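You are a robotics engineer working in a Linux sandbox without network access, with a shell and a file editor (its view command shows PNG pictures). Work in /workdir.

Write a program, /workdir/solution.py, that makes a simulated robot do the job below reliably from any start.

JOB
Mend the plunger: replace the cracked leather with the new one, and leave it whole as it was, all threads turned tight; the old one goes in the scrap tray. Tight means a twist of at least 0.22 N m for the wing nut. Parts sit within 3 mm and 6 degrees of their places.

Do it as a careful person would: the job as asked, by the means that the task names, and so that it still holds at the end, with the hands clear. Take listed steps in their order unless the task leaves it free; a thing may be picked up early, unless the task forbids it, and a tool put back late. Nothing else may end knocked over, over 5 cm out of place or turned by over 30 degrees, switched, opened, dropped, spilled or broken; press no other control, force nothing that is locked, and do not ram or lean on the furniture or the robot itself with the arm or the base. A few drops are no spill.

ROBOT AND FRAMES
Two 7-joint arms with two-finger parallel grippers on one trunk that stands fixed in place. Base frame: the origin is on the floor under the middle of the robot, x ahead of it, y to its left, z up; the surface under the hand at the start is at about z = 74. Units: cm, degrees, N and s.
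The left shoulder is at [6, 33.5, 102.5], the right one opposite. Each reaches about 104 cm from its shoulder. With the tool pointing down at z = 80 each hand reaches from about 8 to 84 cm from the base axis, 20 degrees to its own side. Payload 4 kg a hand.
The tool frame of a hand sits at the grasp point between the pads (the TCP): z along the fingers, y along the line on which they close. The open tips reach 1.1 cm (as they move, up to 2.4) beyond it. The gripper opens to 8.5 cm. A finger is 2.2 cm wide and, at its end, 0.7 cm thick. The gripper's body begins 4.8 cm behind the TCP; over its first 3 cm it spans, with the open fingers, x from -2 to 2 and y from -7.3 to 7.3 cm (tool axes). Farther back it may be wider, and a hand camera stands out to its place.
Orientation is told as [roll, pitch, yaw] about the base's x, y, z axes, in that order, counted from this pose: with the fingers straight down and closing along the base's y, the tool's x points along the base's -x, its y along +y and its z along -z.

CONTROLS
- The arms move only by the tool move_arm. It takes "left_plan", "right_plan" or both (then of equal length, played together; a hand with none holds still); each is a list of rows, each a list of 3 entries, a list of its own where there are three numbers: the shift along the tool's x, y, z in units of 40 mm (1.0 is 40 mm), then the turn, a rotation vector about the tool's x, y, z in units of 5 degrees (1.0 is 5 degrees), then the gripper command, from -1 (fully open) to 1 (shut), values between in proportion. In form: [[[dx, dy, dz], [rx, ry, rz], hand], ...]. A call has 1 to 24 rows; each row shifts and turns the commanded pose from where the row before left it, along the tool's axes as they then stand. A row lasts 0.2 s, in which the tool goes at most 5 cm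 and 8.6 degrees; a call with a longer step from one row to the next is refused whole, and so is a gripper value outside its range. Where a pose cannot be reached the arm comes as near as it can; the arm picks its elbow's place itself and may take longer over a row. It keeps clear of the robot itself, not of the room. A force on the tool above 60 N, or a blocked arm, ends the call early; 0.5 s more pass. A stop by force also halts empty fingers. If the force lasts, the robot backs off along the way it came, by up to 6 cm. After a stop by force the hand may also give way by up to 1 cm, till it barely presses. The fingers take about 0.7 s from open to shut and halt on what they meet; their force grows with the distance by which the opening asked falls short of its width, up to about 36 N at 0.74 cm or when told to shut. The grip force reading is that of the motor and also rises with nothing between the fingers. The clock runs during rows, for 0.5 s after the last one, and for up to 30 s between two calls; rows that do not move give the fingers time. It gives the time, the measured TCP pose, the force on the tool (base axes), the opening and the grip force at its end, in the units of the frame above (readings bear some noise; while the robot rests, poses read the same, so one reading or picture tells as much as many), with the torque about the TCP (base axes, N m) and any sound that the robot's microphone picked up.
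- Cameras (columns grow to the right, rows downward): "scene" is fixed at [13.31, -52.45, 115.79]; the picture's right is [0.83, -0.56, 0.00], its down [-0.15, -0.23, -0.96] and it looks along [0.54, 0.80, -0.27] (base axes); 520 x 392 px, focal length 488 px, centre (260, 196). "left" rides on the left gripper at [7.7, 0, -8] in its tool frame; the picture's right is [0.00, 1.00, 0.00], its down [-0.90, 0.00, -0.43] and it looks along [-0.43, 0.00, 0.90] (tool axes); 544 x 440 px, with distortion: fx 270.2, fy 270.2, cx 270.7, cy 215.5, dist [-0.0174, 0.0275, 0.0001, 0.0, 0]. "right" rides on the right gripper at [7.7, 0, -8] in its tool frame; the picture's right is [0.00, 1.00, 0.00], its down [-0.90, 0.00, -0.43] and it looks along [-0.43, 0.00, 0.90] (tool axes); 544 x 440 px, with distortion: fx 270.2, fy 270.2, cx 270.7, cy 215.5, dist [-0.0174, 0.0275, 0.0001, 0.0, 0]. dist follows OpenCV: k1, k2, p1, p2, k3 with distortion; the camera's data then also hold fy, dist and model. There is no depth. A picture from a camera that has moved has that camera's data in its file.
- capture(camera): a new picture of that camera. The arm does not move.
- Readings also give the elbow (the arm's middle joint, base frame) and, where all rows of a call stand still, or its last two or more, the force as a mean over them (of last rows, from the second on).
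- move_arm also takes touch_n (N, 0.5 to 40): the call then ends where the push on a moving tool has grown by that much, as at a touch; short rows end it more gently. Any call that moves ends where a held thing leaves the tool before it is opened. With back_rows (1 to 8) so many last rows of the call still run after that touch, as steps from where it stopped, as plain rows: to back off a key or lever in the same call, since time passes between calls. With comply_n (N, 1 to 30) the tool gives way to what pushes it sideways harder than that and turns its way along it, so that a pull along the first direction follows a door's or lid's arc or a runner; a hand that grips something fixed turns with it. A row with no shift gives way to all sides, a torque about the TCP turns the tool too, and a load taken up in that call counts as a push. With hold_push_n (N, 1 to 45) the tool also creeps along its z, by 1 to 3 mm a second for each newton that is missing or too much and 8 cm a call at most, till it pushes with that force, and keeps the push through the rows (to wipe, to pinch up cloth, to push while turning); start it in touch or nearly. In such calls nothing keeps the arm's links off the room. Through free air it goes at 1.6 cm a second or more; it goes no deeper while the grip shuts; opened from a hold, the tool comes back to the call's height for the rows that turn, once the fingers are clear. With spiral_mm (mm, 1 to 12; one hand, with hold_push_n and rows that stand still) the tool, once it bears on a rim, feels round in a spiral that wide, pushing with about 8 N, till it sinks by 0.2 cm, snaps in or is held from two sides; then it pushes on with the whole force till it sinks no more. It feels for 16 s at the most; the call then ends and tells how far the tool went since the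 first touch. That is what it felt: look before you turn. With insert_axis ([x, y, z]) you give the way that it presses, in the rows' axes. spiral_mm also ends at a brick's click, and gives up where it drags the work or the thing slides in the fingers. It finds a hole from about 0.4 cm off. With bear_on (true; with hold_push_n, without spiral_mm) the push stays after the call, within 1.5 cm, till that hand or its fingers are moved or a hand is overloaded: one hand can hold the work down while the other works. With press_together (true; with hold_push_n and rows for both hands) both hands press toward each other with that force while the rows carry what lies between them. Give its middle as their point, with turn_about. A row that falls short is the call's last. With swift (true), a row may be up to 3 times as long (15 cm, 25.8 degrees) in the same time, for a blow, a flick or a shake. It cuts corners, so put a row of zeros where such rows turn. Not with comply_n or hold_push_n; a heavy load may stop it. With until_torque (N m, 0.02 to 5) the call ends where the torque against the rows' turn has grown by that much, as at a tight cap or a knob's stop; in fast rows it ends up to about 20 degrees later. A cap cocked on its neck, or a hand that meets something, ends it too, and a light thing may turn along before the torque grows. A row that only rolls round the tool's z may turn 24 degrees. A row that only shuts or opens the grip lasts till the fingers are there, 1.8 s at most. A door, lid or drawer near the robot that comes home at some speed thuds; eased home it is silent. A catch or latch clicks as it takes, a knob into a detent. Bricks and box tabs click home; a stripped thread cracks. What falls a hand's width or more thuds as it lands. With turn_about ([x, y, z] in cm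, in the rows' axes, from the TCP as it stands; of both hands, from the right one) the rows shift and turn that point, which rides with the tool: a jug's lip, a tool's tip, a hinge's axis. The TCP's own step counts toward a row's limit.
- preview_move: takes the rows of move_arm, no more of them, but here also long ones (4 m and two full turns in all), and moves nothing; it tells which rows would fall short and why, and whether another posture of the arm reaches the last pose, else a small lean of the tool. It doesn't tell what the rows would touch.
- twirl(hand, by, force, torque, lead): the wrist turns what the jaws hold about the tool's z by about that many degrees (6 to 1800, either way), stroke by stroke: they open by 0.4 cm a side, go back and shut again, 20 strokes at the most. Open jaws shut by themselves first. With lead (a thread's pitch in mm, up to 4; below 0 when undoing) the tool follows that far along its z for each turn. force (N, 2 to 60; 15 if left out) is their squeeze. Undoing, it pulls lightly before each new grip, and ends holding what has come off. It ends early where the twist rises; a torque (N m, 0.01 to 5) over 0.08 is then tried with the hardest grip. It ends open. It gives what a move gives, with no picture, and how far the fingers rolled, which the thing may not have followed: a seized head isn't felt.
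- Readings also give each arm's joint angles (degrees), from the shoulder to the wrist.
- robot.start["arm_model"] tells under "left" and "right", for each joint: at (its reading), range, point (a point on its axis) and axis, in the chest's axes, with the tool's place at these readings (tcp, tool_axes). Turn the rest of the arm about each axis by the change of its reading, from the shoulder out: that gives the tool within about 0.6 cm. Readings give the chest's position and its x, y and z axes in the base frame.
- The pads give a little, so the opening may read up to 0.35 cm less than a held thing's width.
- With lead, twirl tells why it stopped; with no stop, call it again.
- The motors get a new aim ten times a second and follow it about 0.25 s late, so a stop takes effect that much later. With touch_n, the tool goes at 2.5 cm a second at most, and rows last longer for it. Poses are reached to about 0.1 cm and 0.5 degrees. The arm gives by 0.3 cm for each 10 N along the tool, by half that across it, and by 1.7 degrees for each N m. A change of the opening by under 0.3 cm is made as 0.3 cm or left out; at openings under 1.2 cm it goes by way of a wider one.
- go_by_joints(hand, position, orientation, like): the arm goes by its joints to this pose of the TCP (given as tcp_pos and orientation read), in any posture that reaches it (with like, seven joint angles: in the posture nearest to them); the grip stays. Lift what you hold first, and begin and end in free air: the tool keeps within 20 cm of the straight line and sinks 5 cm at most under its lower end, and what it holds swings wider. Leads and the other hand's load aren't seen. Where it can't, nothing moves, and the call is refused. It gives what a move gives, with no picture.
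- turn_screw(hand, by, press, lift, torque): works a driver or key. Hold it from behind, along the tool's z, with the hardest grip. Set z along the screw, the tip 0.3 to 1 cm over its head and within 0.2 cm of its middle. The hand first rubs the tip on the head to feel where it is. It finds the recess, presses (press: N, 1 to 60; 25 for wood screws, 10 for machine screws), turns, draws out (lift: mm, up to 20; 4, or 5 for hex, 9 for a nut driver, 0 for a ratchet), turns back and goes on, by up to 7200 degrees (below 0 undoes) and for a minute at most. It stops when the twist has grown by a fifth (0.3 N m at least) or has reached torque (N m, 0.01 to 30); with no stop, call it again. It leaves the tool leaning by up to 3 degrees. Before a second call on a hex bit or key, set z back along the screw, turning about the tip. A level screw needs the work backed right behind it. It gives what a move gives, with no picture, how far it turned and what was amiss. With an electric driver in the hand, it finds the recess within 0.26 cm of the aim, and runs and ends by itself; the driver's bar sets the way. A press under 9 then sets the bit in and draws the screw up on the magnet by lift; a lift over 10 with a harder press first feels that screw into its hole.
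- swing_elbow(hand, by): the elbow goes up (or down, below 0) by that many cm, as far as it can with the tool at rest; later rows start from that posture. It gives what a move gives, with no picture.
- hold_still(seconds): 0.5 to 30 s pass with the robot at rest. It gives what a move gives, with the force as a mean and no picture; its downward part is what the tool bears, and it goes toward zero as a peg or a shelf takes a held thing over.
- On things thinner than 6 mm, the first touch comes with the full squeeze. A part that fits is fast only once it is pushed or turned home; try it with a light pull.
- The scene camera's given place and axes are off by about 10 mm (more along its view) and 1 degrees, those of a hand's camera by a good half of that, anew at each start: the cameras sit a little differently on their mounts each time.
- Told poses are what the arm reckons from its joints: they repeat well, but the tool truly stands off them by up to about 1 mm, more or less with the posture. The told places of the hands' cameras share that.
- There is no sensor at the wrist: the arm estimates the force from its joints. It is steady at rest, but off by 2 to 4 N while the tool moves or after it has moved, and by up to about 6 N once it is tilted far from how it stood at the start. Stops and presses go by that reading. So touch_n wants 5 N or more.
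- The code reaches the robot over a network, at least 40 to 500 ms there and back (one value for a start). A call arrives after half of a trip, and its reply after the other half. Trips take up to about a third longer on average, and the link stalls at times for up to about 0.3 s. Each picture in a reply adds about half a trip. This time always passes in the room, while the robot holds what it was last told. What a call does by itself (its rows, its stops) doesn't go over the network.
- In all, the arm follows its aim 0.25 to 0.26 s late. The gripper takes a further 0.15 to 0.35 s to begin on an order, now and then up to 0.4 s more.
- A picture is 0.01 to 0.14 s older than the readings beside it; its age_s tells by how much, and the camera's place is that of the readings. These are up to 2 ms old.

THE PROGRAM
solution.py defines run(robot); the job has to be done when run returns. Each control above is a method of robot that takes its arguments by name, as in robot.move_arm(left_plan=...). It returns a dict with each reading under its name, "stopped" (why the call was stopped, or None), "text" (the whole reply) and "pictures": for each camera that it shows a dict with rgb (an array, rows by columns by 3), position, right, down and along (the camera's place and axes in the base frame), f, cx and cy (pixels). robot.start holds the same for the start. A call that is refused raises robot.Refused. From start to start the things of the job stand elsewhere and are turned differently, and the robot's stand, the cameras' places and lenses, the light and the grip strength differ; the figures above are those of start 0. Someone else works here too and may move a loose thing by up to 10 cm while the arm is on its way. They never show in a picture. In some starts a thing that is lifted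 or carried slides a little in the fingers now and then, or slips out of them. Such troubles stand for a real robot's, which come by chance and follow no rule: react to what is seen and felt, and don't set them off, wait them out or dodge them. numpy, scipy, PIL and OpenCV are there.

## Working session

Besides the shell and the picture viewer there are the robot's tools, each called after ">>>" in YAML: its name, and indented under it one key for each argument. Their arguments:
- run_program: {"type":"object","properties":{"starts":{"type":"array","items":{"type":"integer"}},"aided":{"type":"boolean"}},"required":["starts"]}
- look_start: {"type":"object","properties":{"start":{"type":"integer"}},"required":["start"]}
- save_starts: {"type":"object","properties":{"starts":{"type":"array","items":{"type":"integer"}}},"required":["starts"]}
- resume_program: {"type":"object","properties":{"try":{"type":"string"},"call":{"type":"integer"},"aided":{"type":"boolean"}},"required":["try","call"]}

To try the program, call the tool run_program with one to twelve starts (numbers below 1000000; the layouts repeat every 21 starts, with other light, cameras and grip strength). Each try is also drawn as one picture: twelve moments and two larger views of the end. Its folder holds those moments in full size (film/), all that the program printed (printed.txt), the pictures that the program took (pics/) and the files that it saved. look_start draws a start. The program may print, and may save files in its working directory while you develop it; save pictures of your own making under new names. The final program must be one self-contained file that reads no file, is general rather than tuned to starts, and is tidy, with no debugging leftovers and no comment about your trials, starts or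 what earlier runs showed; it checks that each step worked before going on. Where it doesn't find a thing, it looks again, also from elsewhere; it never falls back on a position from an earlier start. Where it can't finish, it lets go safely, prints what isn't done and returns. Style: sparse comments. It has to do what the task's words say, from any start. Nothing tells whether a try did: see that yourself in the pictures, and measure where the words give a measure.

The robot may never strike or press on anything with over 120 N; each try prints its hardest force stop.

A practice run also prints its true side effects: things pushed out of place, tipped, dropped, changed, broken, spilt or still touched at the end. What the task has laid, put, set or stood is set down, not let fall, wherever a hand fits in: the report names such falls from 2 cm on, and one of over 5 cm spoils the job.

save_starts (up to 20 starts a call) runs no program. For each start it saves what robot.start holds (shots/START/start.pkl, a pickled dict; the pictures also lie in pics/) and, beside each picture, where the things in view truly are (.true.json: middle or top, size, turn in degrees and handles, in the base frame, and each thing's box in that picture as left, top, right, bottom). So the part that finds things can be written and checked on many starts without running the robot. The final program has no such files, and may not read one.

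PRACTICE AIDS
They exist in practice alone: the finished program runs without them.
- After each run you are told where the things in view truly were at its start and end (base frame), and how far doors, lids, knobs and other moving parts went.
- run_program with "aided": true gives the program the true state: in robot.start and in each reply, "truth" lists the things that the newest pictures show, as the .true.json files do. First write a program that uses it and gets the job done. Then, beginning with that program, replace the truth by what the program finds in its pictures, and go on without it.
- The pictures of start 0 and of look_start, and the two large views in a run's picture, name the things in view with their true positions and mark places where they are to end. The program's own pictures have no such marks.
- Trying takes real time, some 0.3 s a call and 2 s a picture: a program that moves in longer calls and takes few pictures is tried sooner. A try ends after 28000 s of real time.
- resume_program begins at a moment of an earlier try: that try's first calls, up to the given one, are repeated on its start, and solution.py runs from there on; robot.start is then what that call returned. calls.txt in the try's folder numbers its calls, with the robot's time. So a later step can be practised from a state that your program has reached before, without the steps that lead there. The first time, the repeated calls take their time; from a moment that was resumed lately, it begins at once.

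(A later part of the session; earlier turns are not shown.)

```bash
cd /workdir && ls && cat build.sh final.sh && wc -l src/*.py && cat src/job.py
```

```text
base.py
body.py
build.sh
calls.py
card.py
chk.py
crop.py
curve.py
dev.py
ed.py
final.sh
final_v1.py
mont.py
pics
pics.py
runs
shots
slides.py
slips.py
solution.py
src
src_v1
src_v2
start0
summ.py
t1.py
t10.py
t11.py
t2.py
t3.py
t4.py
t5.py
t6.py
t7.py
t8.py
t9.py
tq.py
v
cd /workdir; cat src/motion.py src/vision.py src/parts.py src/bench.py src/job.py $1 src/logger.py > solution.py; python -m pyflakes solution.py 2>/dev/null; python -c "import solution"
cd /workdir; cat src/motion.py src/vision.py src/parts.py src/bench.py src/job.py | grep -v -E '^\s+note\(' > solution.py; python -m pyflakes solution.py; python -c "import solution"
   76 src/aided.py
  153 src/bench.py
   11 src/exp.py
  573 src/job.py
   32 src/logger.py
  301 src/motion.py
  196 src/motion_old.py
   90 src/parts.py
   11 src/twist.py
  227 src/vision.py
 1670 total


# ---------------------------------------------------------------- the job

class Mender:
    def __init__(self, robot):
        readings = dict(robot.start)
        self.main, self.helper = Arm(robot, "right", readings), Arm(robot, "left", readings)
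        self.bench = Bench()
        self.thread = 0.0  # degrees by which the nut stands short of its seat
        self.wing_yaw = 0.0

    def other(self, arm):
        return self.helper if arm is self.main else self.main

    @property
    def cruise(self):
        """The TCP's height at which the fingers and any part in them pass over the plunger."""
        return self.bench.table + ROD_TOP + 4.5

    # ---- getting about

    def travel(self, arm, pos, axes=None, opening=None, **options):
        """Up, across and down again, with the other arm out of the way."""
        self.rest(self.other(arm))
        axes = tool_axes(arm.easy_yaw(pos)) if axes is None else axes
        if length((pos - arm.aim)[:2]) > 1.5 or length(rotvec(arm.aim_axes.T @ axes)) > 15:
            self.lift(arm)
            if pos[2] < self.cruise - 0.3:
                arm.go(point(pos, self.cruise), steep(axes), opening)
        arm.go(pos, axes, opening, **options)

    def lift(self, arm):
        if arm.aim[2] < self.cruise - 0.3 or abs(pitch_of(arm.aim_axes)) > 30:
            arm.go(point(arm.aim, self.cruise), steep(arm.aim_axes))
        if arm.wrist_flipped:
            arm.go(arm.nearest(point(arm.aim, arm.rest_pos[2])))
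            arm.unfold()

    def rest(self, arm):
        if length(arm.aim - arm.rest_pos) > 3:
            if arm.aim[2] < self.cruise - 0.3:
                arm.rise(self.cruise)
            arm.go(arm.rest_pos, tool_axes(arm.easy_yaw(arm.rest_pos)))

    def view_from(self, arm, xy, above=0.0):
        self.travel(arm, arm.nearest(point(xy, self.cruise + above)), opening=OPEN)
        return arm.look()

    def views_around(self, arm, near):
        """Views of that place, then from round about, then of the whole bench through either hand."""
        if near is not None:
            for shift in ((0, 0), (-6, 9), (-6, -9), (5, 12), (5, -12)):
                yield self.view_from(arm, np.maximum(near + shift, [30, -60]))
        for hand in (arm, self.other(arm)):
            for x, y in ((48, 14), (36, 8), (36, 32), (58, 44), (64, 22), (58, 0)):
                yield self.view_from(hand, (x, hand.sign * y), 8)

    def let_go(self):
        """After a mishap: gets both hands empty and clear of the work."""
        for arm in (self.main, self.helper):
            part = arm.held
            if part:
                self.bench.lying[part] = arm.pos[:2]
                threaded = length(arm.foot[:2] - self.bench.rod) < 1 and arm.foot[2] < self.bench.table + ROD_TOP - 0.4
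                if arm.width > 0.3 and not threaded and "left the tool" not in (arm.readings["stopped"] or ""):
                    self.park(arm, [arm])
            arm.held = None
            if arm.asked < arm.width - 0.2:
                arm.release()
        for arm in (self.main, self.helper):
            if arm.aim[2] < self.cruise - 0.3:
                if tilt(-arm.aim_axes[:, 2]) > 60 and length(arm.aim[:2] - self.bench.rod) < 8:
                    arm.go(arm.aim - 10 * arm.aim_axes[:, 2])
                arm.rise(self.cruise)

    def attempt(self, step, *arguments, tries=7):
        for count in range(tries):
            try:
                if count:
                    self.let_go()
                return step(*arguments)
            except Trouble as trouble:
                print(f"Setback: {trouble}.")
        raise Hopeless("it went wrong too often")

    # ---- getting to know the bench

    def find_plunger(self):
        bench = self.bench
        for arm in (self.helper, self.main):
            arm.unfold()
        for view in self.views_around(self.main, None):
            if bench.spot_plunger(view, view.arm.pos + [8, 0, 0], 35):
                if self.main.slack(point(bench.rod, self.cruise)) < -3:
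                    self.main, self.helper = self.helper, self.main
                if bench.spot_plunger(self.view_from(self.main, bench.rod - [7, 0], 5), bench.rod, 12):
                    return
        raise Hopeless("the plunger is nowhere to be seen")

    def feel_table(self):
        arm, bench = self.main, self.bench
        xy = bench.free_spot([arm])
        while self.view_from(arm, xy).share(BARE, bench.at(xy, 0) + offsets_within(2.5, 2.5, 0, step=0.5)) < 0.9:
            bench.blocked.append(xy)
            xy = bench.free_spot([arm])
            if len(bench.blocked) > 6:
                raise Hopeless("there is no free place on the table")
        arm.rise(bench.table + 7, opening=0)
        if not arm.lower(bench.table - 3, force=8, step=0.3):
            raise Hopeless("the table is not where it should be")
        felt = arm.pos[2] - tip_reach(0)
        note("table", felt)
        if abs(felt - bench.table) > 0.4:
            bench.table = felt
        arm.rise(self.cruise)
        bench.blocked.clear()

    def measure_plunger(self):
        """Views from all sides give both the rod's place and how the camera truly sits."""
        arm, bench = self.main, self.bench
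        views = [self.view_from(arm, bench.rod - [6, 0], 5)]
        if not bench.spot_plunger(views[0], bench.rod, 12):
            raise Trouble("the plunger is not where it was seen")
        for turn in (20, 110, 200, 290):
            over = arm.nearest(point(bench.rod, self.cruise - 0.8))
            arm.go(over, tool_axes(arm.bearing(over) + arm.sign * (turn + 10)))
            views.append(arm.look())
        bench.calibrate(arm, views, 5)
        note("rod", bench.rod, arm.mount)
        for view in views:
            if bench.spot(view, NEW, bench.rod, 30):
                break

    def find_tray(self):
        arm, bench = self.helper, self.bench
        views = [self.view_from(arm, bench.rod + [-8, arm.sign * aside], 6) for aside in (14, 4)]
        bench.calibrate(arm, views, 0.01)
        note("mount", arm.mount)
        if not any(map(bench.spot_tray, views)) and not any(map(bench.spot_tray, self.views_around(arm, None))):
            raise Hopeless("the scrap tray is nowhere to be seen")
        note("tray", bench.tray, bench.tray_yaw)

    def find(self, part, arm):
        for view in self.views_around(arm, self.bench.lying.get(part)):
            pose = self.bench.spot(view, part, view.arm.pos, 24)
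            if pose:
                return pose
        doubtful, self.bench.decoys = self.bench.decoys, []
        raise (Trouble if doubtful else Hopeless)(f"the {part.name} is nowhere to be seen")

    # ---- loose parts

    def merit(self, arm, pos, tool, width, part):
        """How well the hand gets at the part like that: its room, less a little for winding the wrist."""
        if not (arm.reaches(pos, tool) and arm.reaches(point(pos, self.cruise), tool)):
            return -np.inf
        winding = abs(arm.wrist_angle(pos, yaw_of(tool)) - arm.wrist_angle(pos, arm.easy_yaw(pos)))
        return min(self.bench.room(pos, tool, width + PLAY, part), 1.0) - winding / 900

    def plan_grasp(self, part, foot, axes, arm):
        """The hand and its axes: this hand and upright if it can be, but leaning to turn the part over."""
        angle = tilt(axes[:, 2])
        turns = [0] if 60 < angle < 150 else [0, 180] if part is NUT or 3 < angle < 177 else range(0, 360, 10)
        options = []
        for hand in (arm, self.other(arm)):
            for turn, pitch in grid(turns, [0, -10, 10, -20, 20, -28, 28, PITCH_RANGE[0]]).reshape(-1, 2):
                tool = tool_axes(yaw_of(axes) + turn, pitch)
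                pos, width = part.grasp(foot, axes, tool)
                cost = 0.4 * (hand is not arm) + (0.5 + abs(pitch) / 100 if pitch else 0)
                cost += 1.5 * (righting(axes[:, 2] @ tool) > RIGHTABLE)
                options.append((self.merit(hand, pos, tool, width, part) - cost, hand, tool))
        merit, hand, tool = best(options)
        if merit == -np.inf:
            raise Hopeless(f"the {part.name} is out of reach")
        return hand, tool

    def pick(self, part, arm):
        """Grips the part where it lies; returns the hand that has it."""
        foot, axes = self.find(part, arm)
        for _ in range(5):
            hand, tool = self.plan_grasp(part, foot, axes, arm)
            pos, width = part.grasp(foot, axes, tool)
            self.travel(hand, pos + 4 * UP, tool, max(width + PLAY, 6.0), touch_n=15)
            seen = self.bench.spot(hand.look(), part, foot, 12, (foot, axes))
            if not seen and part is NUT:
                self.bench.decoys.append(foot + axes[:, 2])
            seen = seen or self.find(part, hand)
            spin = wrap(yaw_of(seen[1]) - yaw_of(axes), 180)
            same = length(seen[0] - foot) < 0.9 and length(seen[1][:, 2] - axes[:, 2]) < 0.25 and abs(spin) < 14
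            note("pick", part.name, hand.side, seen[0], tilt(seen[1][:, 2]), yaw_of(seen[1]), same, yaw_of(tool), tilt(-tool[:, 2]))
            foot, axes = seen
            if same:
                break
        else:
            raise Trouble(f"the {part.name} does not stay put")
        self.bench.decoys.clear()
        tool = stance(spin) @ tool
        pos, width = part.grasp(foot, axes, tool)
        self.travel(hand, pos + 2.6 * UP, tool, width + PLAY)
        if hand.lower(pos[2], step=0.5) and hand.pos[2] > pos[2] + 0.1:
            if hand.pos[2] > pos[2] + 0.55:
                raise Trouble(f"a finger met something beside the {part.name}")
            pos[2] = hand.pos[2] + 0.2
        hand.settle(pos)
        hand.clamp(part, width)
        between = foot + tool[:, 1] * (tool[:, 1] @ (hand.pos - foot))
        hand.hold(part, between, stance(wrap(hand.yaw - yaw_of(axes), 180)) @ axes)
        del self.bench.lying[part]
        return hand

    def take(self, part, arm):
        """Gets the part squarely into that hand, by way of a better place on the table if need be."""
        for _ in range(5):
            hand = self.pick(part, arm)
            if hand is arm and abs(hand.level_pitch) < 3 and hand.width < part.width + 0.35:
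                return
            self.park(hand, [hand, arm])
        raise Trouble(f"the {part.name} cannot be gripped squarely")

    def check_grip(self, view):
        """Notes by how much the held part has slid in the fingers; tells whether it is seen about where it was."""
        arm, part = view.arm, view.arm.held
        foot, axes = arm.foot, arm.axes @ arm.load_axes
        oval = np.diag([1, min(1.0, arm.width / part.width), 1])
        pivot = arm.pos + arm.axes[:, 2] * (tip_reach(arm.width) - 0.6)
        swings = [turned(angle * arm.axes[:, 1]) for angle in range(-30, 31, 6)]
        poses = [(pivot + swing @ (foot - pivot), swing @ axes @ oval) for swing in swings]
        spread = [0.2, 0.2, 0.2, 3, 3, 4 * (part is NUT)]
        stayed = view.refine(part.shape, foot, axes @ oval, spread)
        slid = view.search(part.shape, poses, offsets_within(0.9, 0, 0.9) @ arm.axes.T, spread)
        score, seen_foot, seen_axes = slid if slid[0] > stayed[0] + 0.08 else stayed
        # Small changes along the line of sight, across the pads or in tilt are below what one view can tell.
        shift, sight = seen_foot - foot, unit(foot - view.eye)
        shift -= sight * np.clip(shift @ sight, -0.4, 0.4) + arm.axes[:, 1] * (shift @ arm.axes[:, 1])
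        swing = rotvec(axes.T @ seen_axes @ np.linalg.inv(oval))[1]
        note("grip", part.name, stayed[0], slid[0], (seen_foot - foot) @ arm.axes, shift @ arm.axes, swing)
        if score > part.match:
            arm.hold(part, foot + shift, axes @ turned([0, swing * (abs(swing) > 3.5), 0]))
        return score > part.match

    def plan_set_down(self, arm, xy):
        """Merit and pose for standing the held part there, or tipping it so far that it settles upright."""
        part, pitch = arm.held, arm.level_pitch
        pitch = np.clip(pitch if pitch < RIGHTABLE + 5 else pitch - 180, *PITCH_RANGE)
        options = []
        for turn in range(0, 360, 10):
            tool = tool_axes(arm.easy_yaw(xy) + turn, pitch)
            pos = part.shape.resting(self.bench.floor(xy), tool @ arm.load_axes)[0] - tool @ arm.load_foot
            options.append((self.merit(arm, pos, tool, arm.width, part), pos, tool))
        return options[0] if self.bench.in_tray(xy) else best(options)

    def set_down(self, arm, xy):
        _, pos, tool = self.plan_set_down(arm, xy)
        self.travel(arm, pos + 3 * UP, tool)
        arm.lower(pos[2] - 0.8)
        note("down", arm.held.name, xy, arm.pos[2] - pos[2], arm.yaw, tilt(-tool[:, 2]), arm.level_pitch)
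        self.bench.lying[arm.held] = xy
        arm.release()
        self.lift(arm)

    def park(self, arm, arms):
        """Sets the held part down on a free place that these arms reach."""
        bench = self.bench
        tried = []
        for _ in range(6):
            xy = bench.free_spot(arms, arm.held, 2 * arm.sign * (arm.level_pitch > 35))
            bench.blocked.append(xy)
            merit = self.plan_set_down(arm, xy)[0]
            if merit > 0.3:
                self.travel(arm, point(xy, self.cruise))
                view = arm.look()
                self.check_grip(view)
                merit += 10 * view.share(BARE, bench.at(xy, 0) + offsets_within(3, 4, 0, step=0.5) @ stance(-arm.yaw))
            note("place", xy, merit)
            tried.append((merit, xy))
            if merit > 9.5:
                break
        self.set_down(arm, best(tried)[1])
        bench.blocked.clear()

    # ---- work on the rod

    def over_rod(self, part, yaw=None):
        """Looks down on the plunger; the part's pose if it is the topmost there."""
        arm, bench = self.main, self.bench
        axes = None if yaw is None else tool_axes(yaw)
        self.travel(arm, point(bench.rod, self.cruise), axes, OPEN)
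        pose = bench.spot_on_rod(arm.look(), part)
        if not pose:
            arm.go(arm.aim, tool_axes(arm.bearing(bench.rod) + arm.sign * 100), OPEN)
            pose = bench.spot_on_rod(arm.look(), part)
        note("on rod", part.name, pose and (pose[0] - bench.at(bench.rod, part.seat), round(heading(pose[1][:, 0]))))
        if pose:
            bench.lying.pop(part, None)
        return pose

    def rod_yaw(self, part):
        """The hand's yaw for this part; for the follower its camera points away from the other hand."""
        return 110 * self.helper.sign if part is FOLLOWER else self.main.easy_yaw(self.bench.rod)

    def reach_round(self, part, tcp_z, yaw, opening):
        arm, pos = self.main, point(self.bench.rod, tcp_z)
        self.travel(arm, pos + 2.6 * UP, tool_axes(yaw), opening)
        arm.settle(pos + 2.6 * UP)
        if arm.lower(tcp_z, step=0.5) and arm.pos[2] > tcp_z + 0.25:
            raise Trouble(f"a finger met something beside the {part.name}")
        arm.settle(pos)

    def grip_on_rod(self, part, z, yaw):
        self.reach_round(part, z + part.hang, yaw, part.width + PLAY)
        self.main.clamp(part, part.width)

    def lift_off(self, part):
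        arm = self.main
        arm.hold(part, arm.pos - part.hang * UP, stance(arm.yaw))
        if arm.lower(self.bench.table + ROD_TOP + 0.6 + part.hang, force=40, step=0.5):
            arm.lower(arm.pos[2] - 1.2)
            raise Trouble(f"the {part.name} does not come off")

    def steady_leather(self):
        """The other hand takes the cracked leather from the side, lest it cling to the follower."""
        arm, bench = self.helper, self.bench
        axes = tool_axes(self.rod_yaw(FOLLOWER), 80)
        pos = bench.at(bench.rod, OLD.seat + 0.8) - (tip_reach(OLD.width) - 1.0) * axes[:, 2]
        arm.go(pos - 16 * axes[:, 2] + 8 * UP, axes, OPEN)
        arm.go(pos - 6 * axes[:, 2])
        if arm.feel(pos, force=10, step=0.5) and length(arm.pos - pos) > 0.5:
            raise Trouble("the second hand met something on its way to the leather")
        arm.clamp(OLD, OLD.width)

    def leave_leather(self):
        arm = self.helper
        arm.jaws(OPEN)
        arm.go(arm.aim - 7 * arm.aim_axes[:, 2])
        arm.go(arm.aim - 9 * arm.aim_axes[:, 2] + 8 * UP)
        self.rest(arm)

    def remove(self, part):
        arm, bench = self.main, self.bench
        pose = self.over_rod(part)
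        if not pose:
            self.find(part, arm)
            return
        if part is NUT:
            self.unscrew(pose)
        elif part is FOLLOWER:
            self.grip_on_rod(part, bench.table + part.seat, self.rod_yaw(part))
            self.steady_leather()
            stuck = arm.lower(arm.aim[2] + 2.5, force=40)
            self.leave_leather()
            if stuck or arm.width < 0.8 * part.width:
                raise Trouble("the follower does not part from the leather")
        else:
            self.grip_on_rod(part, bench.table + part.seat, self.rod_yaw(part))
        self.lift_off(part)
        self.park(arm, [arm, self.helper] if part is OLD else [arm])

    def slip_on(self, yaw):
        """Lowers the held part over the rod till it bears."""
        arm, bench, part = self.main, self.bench, self.main.held
        top = bench.at(bench.rod, ROD_TOP)
        self.travel(arm, *arm.pose_for(top + 0.6 * UP, yaw))
        swing, shift = (3, 0.25) if part is NUT else (15, 0.7)
        if not self.check_grip(arm.look()) or abs(arm.level_pitch) > swing or abs(arm.load_foot[0]) > shift:
            raise Trouble(f"the {part.name} has slid in the fingers")
        arm.settle(*arm.pose_for(top + 0.5 * UP, yaw))
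        home = bench.table + part.seat + arm.pos[2] - arm.foot[2]
        arm.lower(home - 0.6)
        note("seat", part.name, arm.pos[2] - home)
        if part is not NUT and arm.pos[2] > home + 0.5:
            arm.play([arm.row()] * 3, hold_push_n=8, spiral_mm=5, insert_axis=(-UP @ arm.aim_axes).tolist())
            arm.lower(home - 0.6, force=8)
            note("seat after spiral", part.name, arm.pos[2] - home)
            if arm.pos[2] > home + 0.5:
                arm.lower(self.cruise, force=30, step=0.5)
                raise Trouble(f"the {part.name} does not go down the rod")

    def fit(self, part):
        arm, bench = self.main, self.bench
        if part in bench.lying and length(bench.lying[part] - bench.rod) < 4 and self.over_rod(part):
            return
        self.take(part, arm)
        self.slip_on(self.rod_yaw(part))
        arm.release()
        bench.lying[part] = bench.rod
        pose = self.over_rod(part)
        if not pose or pose[0][2] > bench.table + part.seat + 0.45:
            raise Trouble(f"the {part.name} is not on its seat")

    # ---- the wing nut

    def stroke_room(self, way, yaw=None):
        """How far the hand may roll from that yaw, or from where it is: way 1 tightens, way -1 undoes."""
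        yaw = self.main.yaw if yaw is None else yaw
        return 90 + way * wrap(yaw - self.main.bearing(self.bench.rod) - 180)

    def wrist_middle(self, yaw, bias=0):
        """Of yaw and its opposite, the one that leaves the wrist nearer to the middle of its range."""
        middle = self.main.bearing(self.bench.rod) + 180 + bias
        return middle + wrap(yaw - middle, 180)

    def grip_nut(self, pose, way):
        """Grips the wing tips squarely, with the wrist wound back for a stroke that way."""
        arm, yaw = self.main, self.wrist_middle(yaw_of(pose[1]), 20 * way)
        foot = self.bench.at(self.bench.rod, NUT.seat + np.clip(LEAD * self.thread / 360, 0, 0.85))
        pos = foot + NUT.hang * UP
        if length(arm.pos - pos) > 1:
            self.grip_on_rod(NUT, foot[2], yaw)
            return
        roll = self.stroke_room(1) - self.stroke_room(1, yaw)
        if abs(roll) > 1.5:
            arm.roll(roll)
        if length(arm.pos - pos) > 0.15:
            arm.aim[2] = arm.pos[2]
            arm.settle(pos)
        arm.clamp(NUT, NUT.width)

    def see_nut(self):
        pose = self.bench.spot_on_rod(self.main.look(), NUT) or self.over_rod(NUT, self.main.yaw)
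        if not pose:
            raise Trouble("the wing nut is not seen on the rod")
        return pose

    def release_nut(self):
        """Lets go and looks how far the nut has truly followed the fingers."""
        yaw = self.main.yaw
        self.main.release()
        pose = self.see_nut()
        self.thread += wrap(yaw_of(pose[1]) - yaw, 180)
        return pose

    def turn_nut(self, angle, **options):
        arm, yaw = self.main, self.main.yaw
        stop = arm.roll(angle, **options)
        self.thread -= angle / 2 + wrap(yaw - arm.yaw - angle / 2)
        if abs(arm.width - NUT.width) > 0.35 or (stop and "torque" not in stop):
            raise Trouble("the fingers lost their hold on the nut's wings")
        return stop

    def nut_is_free(self):
        """Tugs at the nut; if its thread holds it, the hand goes back."""
        arm, z = self.main, self.main.pos[2]
        arm.play([arm.row([0, 0, -0.5])])
        if arm.pos[2] - z > 0.12:
            return True
        arm.play([arm.row([0, 0, 0.5])])
        return False

    def unscrew(self, pose):
        if not self.thread:
            self.wing_yaw = yaw_of(pose[1])
        for _ in range(24):
            self.grip_nut(pose, -1)
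            self.turn_nut(-self.stroke_room(-1))
            if self.nut_is_free():
                note("thread", self.thread)
                return
            pose = self.release_nut()
        raise Trouble("the wing nut does not come off")

    def start_nut(self):
        arm, bench = self.main, self.bench
        pose = length(bench.lying.get(NUT, bench.rod) - bench.rod) < 4 and self.over_rod(NUT)
        if pose:
            self.grip_nut(pose, 1)
        else:
            self.take(NUT, arm)
            self.slip_on(self.wrist_middle(self.wing_yaw + THREAD_START, 60))
        arm.held = None
        bench.lying[NUT] = bench.rod
        thread = self.thread
        self.turn_nut(max(120, self.stroke_room(1)), hold_push_n=5)
        if self.nut_is_free():
            self.thread = thread
            self.lift_off(NUT)
            raise Trouble("the wing nut did not catch the thread")
        del bench.lying[NUT]
        arm.release()

    def spin_nut_down(self):
        """Turns the nut by its wing tips till about a turn is left."""
        pose = self.see_nut()
        for _ in range(24):
            self.grip_nut(pose, 1)
            stiff = self.turn_nut(np.clip(self.thread - 330, 0, self.stroke_room(1)), until_torque=TIGHT)
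            pose = self.release_nut()
            if stiff or self.thread < 360:
                return
        raise Trouble("the wing nut does not go down")

    def push_wings(self, pose):
        """One stroke with the fingers set beside the wings, where they cannot slip; tells whether the nut got tight."""
        arm = self.main
        yaw = self.wrist_middle(yaw_of(pose[1]) + 90, 40)
        self.reach_round(NUT, pose[0][2] + 0.8 + tip_reach(STRADDLE), yaw, STRADDLE)
        arm.roll(24, 6)
        idle, tight = arm.twist, False
        while self.stroke_room(1) > -25 and not tight:
            if arm.roll(5, 2.5):
                raise Trouble("the hand was stopped while it turned the wing nut")
            tight = arm.twist - idle > TIGHT or arm.width > STRADDLE + 0.4
        arm.roll(-25)
        return tight

    def tighten_nut(self):
        pose = self.see_nut()
        for _ in range(16):
            tight = self.push_wings(pose)
            self.lift(self.main)
            self.main.jaws(OPEN)
            pose = self.see_nut()
            if tight:
                if pose[0][2] > self.bench.table + NUT.seat + 0.3:
                    raise Hopeless("the wing nut jams before it is down on the disc")
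                return
        raise Hopeless("the wing nut does not get tight")

    # ---- the old leather

    def scrap(self):
        bench = self.bench
        arm = max((self.main, self.helper), key=lambda hand: hand.slack(point(bench.tray, self.cruise)))
        if bench.in_tray(self.find(OLD, arm)[0]):
            return
        self.take(OLD, arm)
        for back in (0, 5, 10):
            self.travel(arm, arm.nearest(point(bench.tray + [3 - back, 0], self.cruise + 4 + back)))
            view = arm.look()
            if self.check_grip(view) and abs(arm.level_pitch) > 15:
                raise Trouble("the cracked leather has slid in the fingers")
            if bench.spot_tray(view):
                break
        else:
            self.park(arm, [arm])
            any(map(bench.spot_tray, self.views_around(arm, bench.tray)))
            raise Trouble("the scrap tray is not where it was")
        self.set_down(arm, bench.tray)
        if not bench.in_tray(self.find(OLD, arm)[0]):
            raise Trouble("the cracked leather is not in the tray")

    def work(self):
        steps = [("find the plunger", self.find_plunger),
                 ("feel the table", self.feel_table),
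                 ("measure the plunger", self.measure_plunger),
                 ("find the scrap tray", self.find_tray)]
        steps += [(f"take off the {part.name}", self.remove, part) for part in (NUT, DISC, FOLLOWER, OLD)]
        steps += [(f"fit the {part.name}", self.fit, part) for part in (NEW, FOLLOWER, DISC)]
        steps += [("start the wing nut", self.start_nut),
                  ("spin the wing nut down", self.spin_nut_down),
                  ("tighten the wing nut", self.tighten_nut),
                  ("put the cracked leather in the scrap tray", self.scrap)]
        try:
            while steps:
                note("STEP", steps[0][0], self.main.readings["t"])
                self.attempt(*steps[0][1:])
                del steps[0]
            print("The plunger is mended and the cracked leather is in the scrap tray.")
        except Hopeless as why:
            print(f"Giving up, as {why}. Not done: {', '.join(step[0] for step in steps)}.")
        try:
            self.attempt(self.withdraw, tries=2)
        except Hopeless:
            print("The hands could not be brought to rest.")

    def withdraw(self):
        self.let_go()
        for arm in (self.helper, self.main):
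            self.rest(arm)


def run(robot):
    Mender(robot).work()
```

```bash
cd /workdir && cat src/motion.py
```

```text
"""Mends the plunger: strips it to the cracked leather, fits the new one, builds it up again and scraps the old one."""
from dataclasses import dataclass

import cv2
import numpy as np
from scipy.optimize import least_squares
from scipy.spatial.transform import Rotation

UP = np.array([0.0, 0.0, 1.0])
DOWN = np.diag([-1.0, 1.0, -1.0])
OPEN = 8.5
PLAY = 1.5  # by which the fingers stand wider than what they are about to grip
PITCH_RANGE = (-45, 75)  # in which the hand keeps off the table
RIGHTABLE = PITCH_RANGE[1] + 62  # a part set down with up to 62 degrees of tilt settles upright


class Trouble(Exception):
    """A step did not work out, but may at another try."""


class Hopeless(Exception):
    """A step cannot be done."""


# ---------------------------------------------------------------- geometry

def turned(rotvec):
    return Rotation.from_rotvec(np.asarray(rotvec, float), degrees=True).as_matrix()


def rotvec(matrix):
    return Rotation.from_matrix(matrix).as_rotvec(degrees=True)


def stance(yaw, pitch=0.0):
    return turned(yaw * UP) @ turned([0, pitch, 0])


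def tool_axes(yaw, pitch=0.0):
    """A pitch above 0 raises the camera's side of the hand."""
    return stance(yaw, pitch) @ DOWN


def yaw_of(axes):
    return wrap(heading(axes[:, 1]) - 90)


def pitch_of(axes):
    return heading([-axes[2, 2], axes[2, 0]])


def steep(axes):
    """These axes, but leaning no more than the wrist allows at any yaw."""
    return tool_axes(yaw_of(axes), np.clip(pitch_of(axes), -28, 28))


def tilt(axis):
    return float(np.degrees(np.arccos(np.clip(axis[2], -1, 1))))


def righting(axis):
    """The tool's pitch at which this axis, given in the tool's frame, stands upright."""
    return 90 + wrap(heading([-axis[2], axis[0]]) - 90)


def wrap(angle, period=360.0):
    return (angle + period / 2) % period - period / 2


def heading(v):
    return float(np.degrees(np.arctan2(v[1], v[0])))


def length(v):
    return float(np.linalg.norm(v))


def unit(v):
    return v / (length(v) + 1e-9)


def point(xy, z):
    return np.array([xy[0], xy[1], z], float)


def grid(*axes):
    return np.stack(np.meshgrid(*axes, indexing="ij"), -1)


def best(options):
    """Of tuples that begin with their score, the highest."""
    return max(options, key=lambda option: option[0])


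def tip_reach(opening):
    """How far the finger tips stand beyond the TCP at this opening."""
    return float(np.interp(opening, [0.5, 2.3, 4.05, 5.7, 7.05, 8.5], [2.45, 2.42, 2.27, 1.98, 1.66, 1.12]))


# ---------------------------------------------------------------- moving

class Arm:
    """One arm. Rows are relative to the commanded pose, so that pose is tracked as aim and aim_axes."""

    def __init__(self, robot, side, readings):
        self.robot, self.side, self.readings = robot, side, readings
        self.sign = 1.0 if side == "left" else -1.0
        model = robot.start["arm_model"][side]
        joints = np.array(model["point"])
        self.shoulder = np.array(readings["chest position"]) + joints[1]
        self.span = length(joints[3] - joints[1]) + length(joints[5] - joints[3])
        self.hand_length = length(np.array(model["tcp"]) - joints[5])
        self.rest_pos = self.shoulder + [30.0, 7.0 * self.sign, 2.0]
        self.aim, self.aim_axes = self.pos, self.axes
        self.asked = OPEN
        self.mount = np.zeros(6)  # shift and turn of the hand's camera from its told pose
        self.held = None
        self.load_foot, self.load_axes = np.zeros(3), DOWN  # pose of the held part in the tool's frame

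    def read(self, name):
        return np.array(self.readings[f"{self.side}_{name}"], float)

    @property
    def pos(self):
        return self.read("tcp_pos")

    @property
    def axes(self):
        return Rotation.from_euler("xyz", self.read("orientation"), degrees=True).as_matrix() @ DOWN

    @property
    def width(self):
        return float(self.read("width"))

    @property
    def twist(self):
        return float(self.read("moment")[2])

    @property
    def yaw(self):
        return yaw_of(self.aim_axes)

    @property
    def wrist_flipped(self):
        return self.read("joint angles")[5] < -5

    def look(self):
        return View(self, self.robot.capture(camera=self.side)["pictures"][self.side])

    def bearing(self, xy):
        return heading(np.asarray(xy)[:2] - self.shoulder[:2])

    def slack(self, pos, axes=DOWN):
        """The arm's spare reach at this pose."""
        return self.span - 0.7 - np.linalg.norm(pos - self.hand_length * axes[:, 2] - self.shoulder, axis=-1)

    def nearest(self, pos):
        """pos, drawn in toward the shoulder till the hand can hang there."""
        inward = point(self.shoulder - pos, 0)
        return next(p for p in pos + np.linspace(0, 1, 100)[:, None] * inward if self.slack(p) > 0)

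    def wrist_angle(self, xy, yaw):
        """About where the last joint stands with the tool pointing down there."""
        return wrap(180 + self.sign * (self.bearing(xy) - yaw))

    def reaches(self, pos, axes):
        """A hand that leans far has to come from the arm's own side."""
        inward = self.sign * wrap(self.bearing(pos) - heading(axes[:, 2]))
        slack = self.slack(pos, axes)
        if tilt(-axes[:, 2]) > 35:
            return 55 < inward < 105 and 0 < slack < self.span - 36
        return slack > 0 and abs(self.wrist_angle(pos, yaw_of(axes))) < 166

    def easy_yaw(self, xy):
        """The yaw nearest to straight ahead that keeps the last joint off its limit."""
        return self.sign * max(0.0, self.sign * self.bearing(xy) + 22)

    def row(self, shift=(0, 0, 0), turn=(0, 0, 0), opening=None):
        if opening is not None:
            self.asked = opening
        return [[float(s) / 4 for s in shift], [float(t) / 5 for t in turn],
                float(np.clip(1 - 2 * self.asked / OPEN, -1, 1))]

    def rows_to(self, pos, axes, step, turn=0.0):
        """Rows along a straight line; turn gives the way round for the turn about the vertical."""
        spin = turn * UP
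        rest = rotvec(self.aim_axes.T @ turned(-spin) @ axes)
        way = pos - self.aim
        count = max(1, int(np.ceil(max(length(way) / step, (abs(turn) + length(rest)) / 8))))
        poses = [turned(spin * k / count) @ self.aim_axes @ turned(rest * k / count) for k in range(count + 1)]
        return [self.row(a.T @ way / count, rotvec(a.T @ b)) for a, b in zip(poses, poses[1:])]

    def play(self, rows, **options):
        """Runs the rows; returns why they were stopped, or None."""
        for first in range(0, len(rows), 24):
            batch = rows[first:first + 24]
            try:
                reply = self.robot.move_arm(**{f"{self.side}_plan": batch}, **options)
            except self.robot.Refused as why:
                raise Trouble(f"a move was refused: {why}") from why
            self.readings.update(reply)
            for shift, turn, _ in batch:
                self.aim = self.aim + self.aim_axes @ np.array(shift) * 4
                self.aim_axes = self.aim_axes @ turned(np.array(turn) * 5)
            stop = reply["stopped"]
            if "spiral_mm" in options or (stop and "row's line" not in stop):
                self.aim, self.aim_axes = self.pos, self.axes
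            elif stop:
                way = self.aim_axes @ unit(np.array(batch[0][0]))
                self.aim = self.aim + way * (way @ (self.pos - self.aim))
            elif "hold_push_n" in options:
                self.aim[2] = self.pos[2]
            if self.held and (self.width < 0.3 or "left the tool" in (stop or "")):
                raise Trouble(f"the {self.held.name} slipped out of the fingers")
            if stop:
                return stop
        return None

    def go(self, pos, axes=None, opening=None, **options):
        """Moves through free air and checks that it got there."""
        pos, axes = np.array(pos, float), self.aim_axes if axes is None else axes
        if opening is not None:
            self.asked = opening
        for _ in range(2):
            yaw, swing = yaw_of(axes), wrap(self.bearing(pos) - self.bearing(self.aim))
            about = swing - self.sign * (self.wrist_angle(pos, yaw) - self.wrist_angle(self.aim, self.yaw))
            rows = self.rows_to(pos, axes, 3.5, about + wrap(yaw - self.yaw - about))
            stop = self.play(rows + [self.row()], **options)
            gap, skew = self.pos - self.aim, rotvec(self.aim_axes.T @ self.axes)
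            short = length(gap) > 0.5 or length(skew) > 2.5
            gain = 1.0 if short else 0.2
            self.aim, self.aim_axes = self.aim + gain * gap, self.aim_axes @ turned(gain * skew)
            if stop or not short:
                break
        if stop or short:
            raise Trouble(f"the {self.side} arm did not get to {pos.round(1)}: {stop or 'out of reach'}")

    def roll(self, angle, step=12.0, **options):
        count = max(1, int(np.ceil(abs(angle) / step)))
        return self.play([self.row(turn=[0, 0, angle / count])] * count, **options)

    def rise(self, z, **options):
        self.go(point(self.aim, z), **options)

    def settle(self, pos, axes=None):
        """Goes there and works off what the joints' friction leaves."""
        self.go(pos, axes)
        for _ in range(3):
            miss = pos - self.pos
            if length(miss[:2]) < 0.05:
                break
            self.aim = self.aim - 0.45 * miss
            self.go(pos, axes)

    def feel(self, pos, force=6.0, step=0.25):
        """Moves slowly to pos; tells whether something stopped it."""
        return bool(self.play(self.rows_to(pos, self.aim_axes, step), touch_n=force))

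    def lower(self, z, **options):
        return self.feel(point(self.aim, z), **options)

    def jaws(self, opening):
        self.held, self.load_foot, self.load_axes = None, np.zeros(3), DOWN
        self.play([self.row(opening=opening)])

    def release(self):
        self.jaws(min(OPEN, self.width + PLAY + 0.2))

    def clamp(self, part, width):
        self.jaws(0)
        if not 0.8 * width < self.width < width + 0.35:
            raise Trouble(f"the fingers did not get the {part.name}")

    def hold(self, part, foot, axes):
        """Notes that the fingers hold this part, which stands at that pose."""
        self.held, self.load_foot, self.load_axes = part, (foot - self.pos) @ self.axes, self.axes.T @ axes

    @property
    def foot(self):
        return self.pos + self.axes @ self.load_foot

    @property
    def level_pitch(self):
        return righting(self.load_axes[:, 2])

    def pose_for(self, foot, yaw):
        """The tool's pose that has the held part upright with its foot there."""
        axes = tool_axes(yaw, self.level_pitch)
        return foot - axes @ self.load_foot, axes

    def unfold(self):
        """Takes up the plain elbow-up posture at the resting place."""
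        yaw = self.easy_yaw(self.rest_pos)
        like = [-self.sign * self.bearing(self.rest_pos), 5, 0, 100, 0, 75, 158]
        try:
            self.readings.update(self.robot.go_by_joints(
                hand=self.side, position=self.rest_pos.tolist(), orientation=[0.0, 0.0, yaw], like=like))
        except self.robot.Refused as why:
            print(f"The {self.side} arm keeps its posture: {why}")
        self.aim, self.aim_axes = self.pos, self.axes
        self.go(self.rest_pos, tool_axes(yaw))
```

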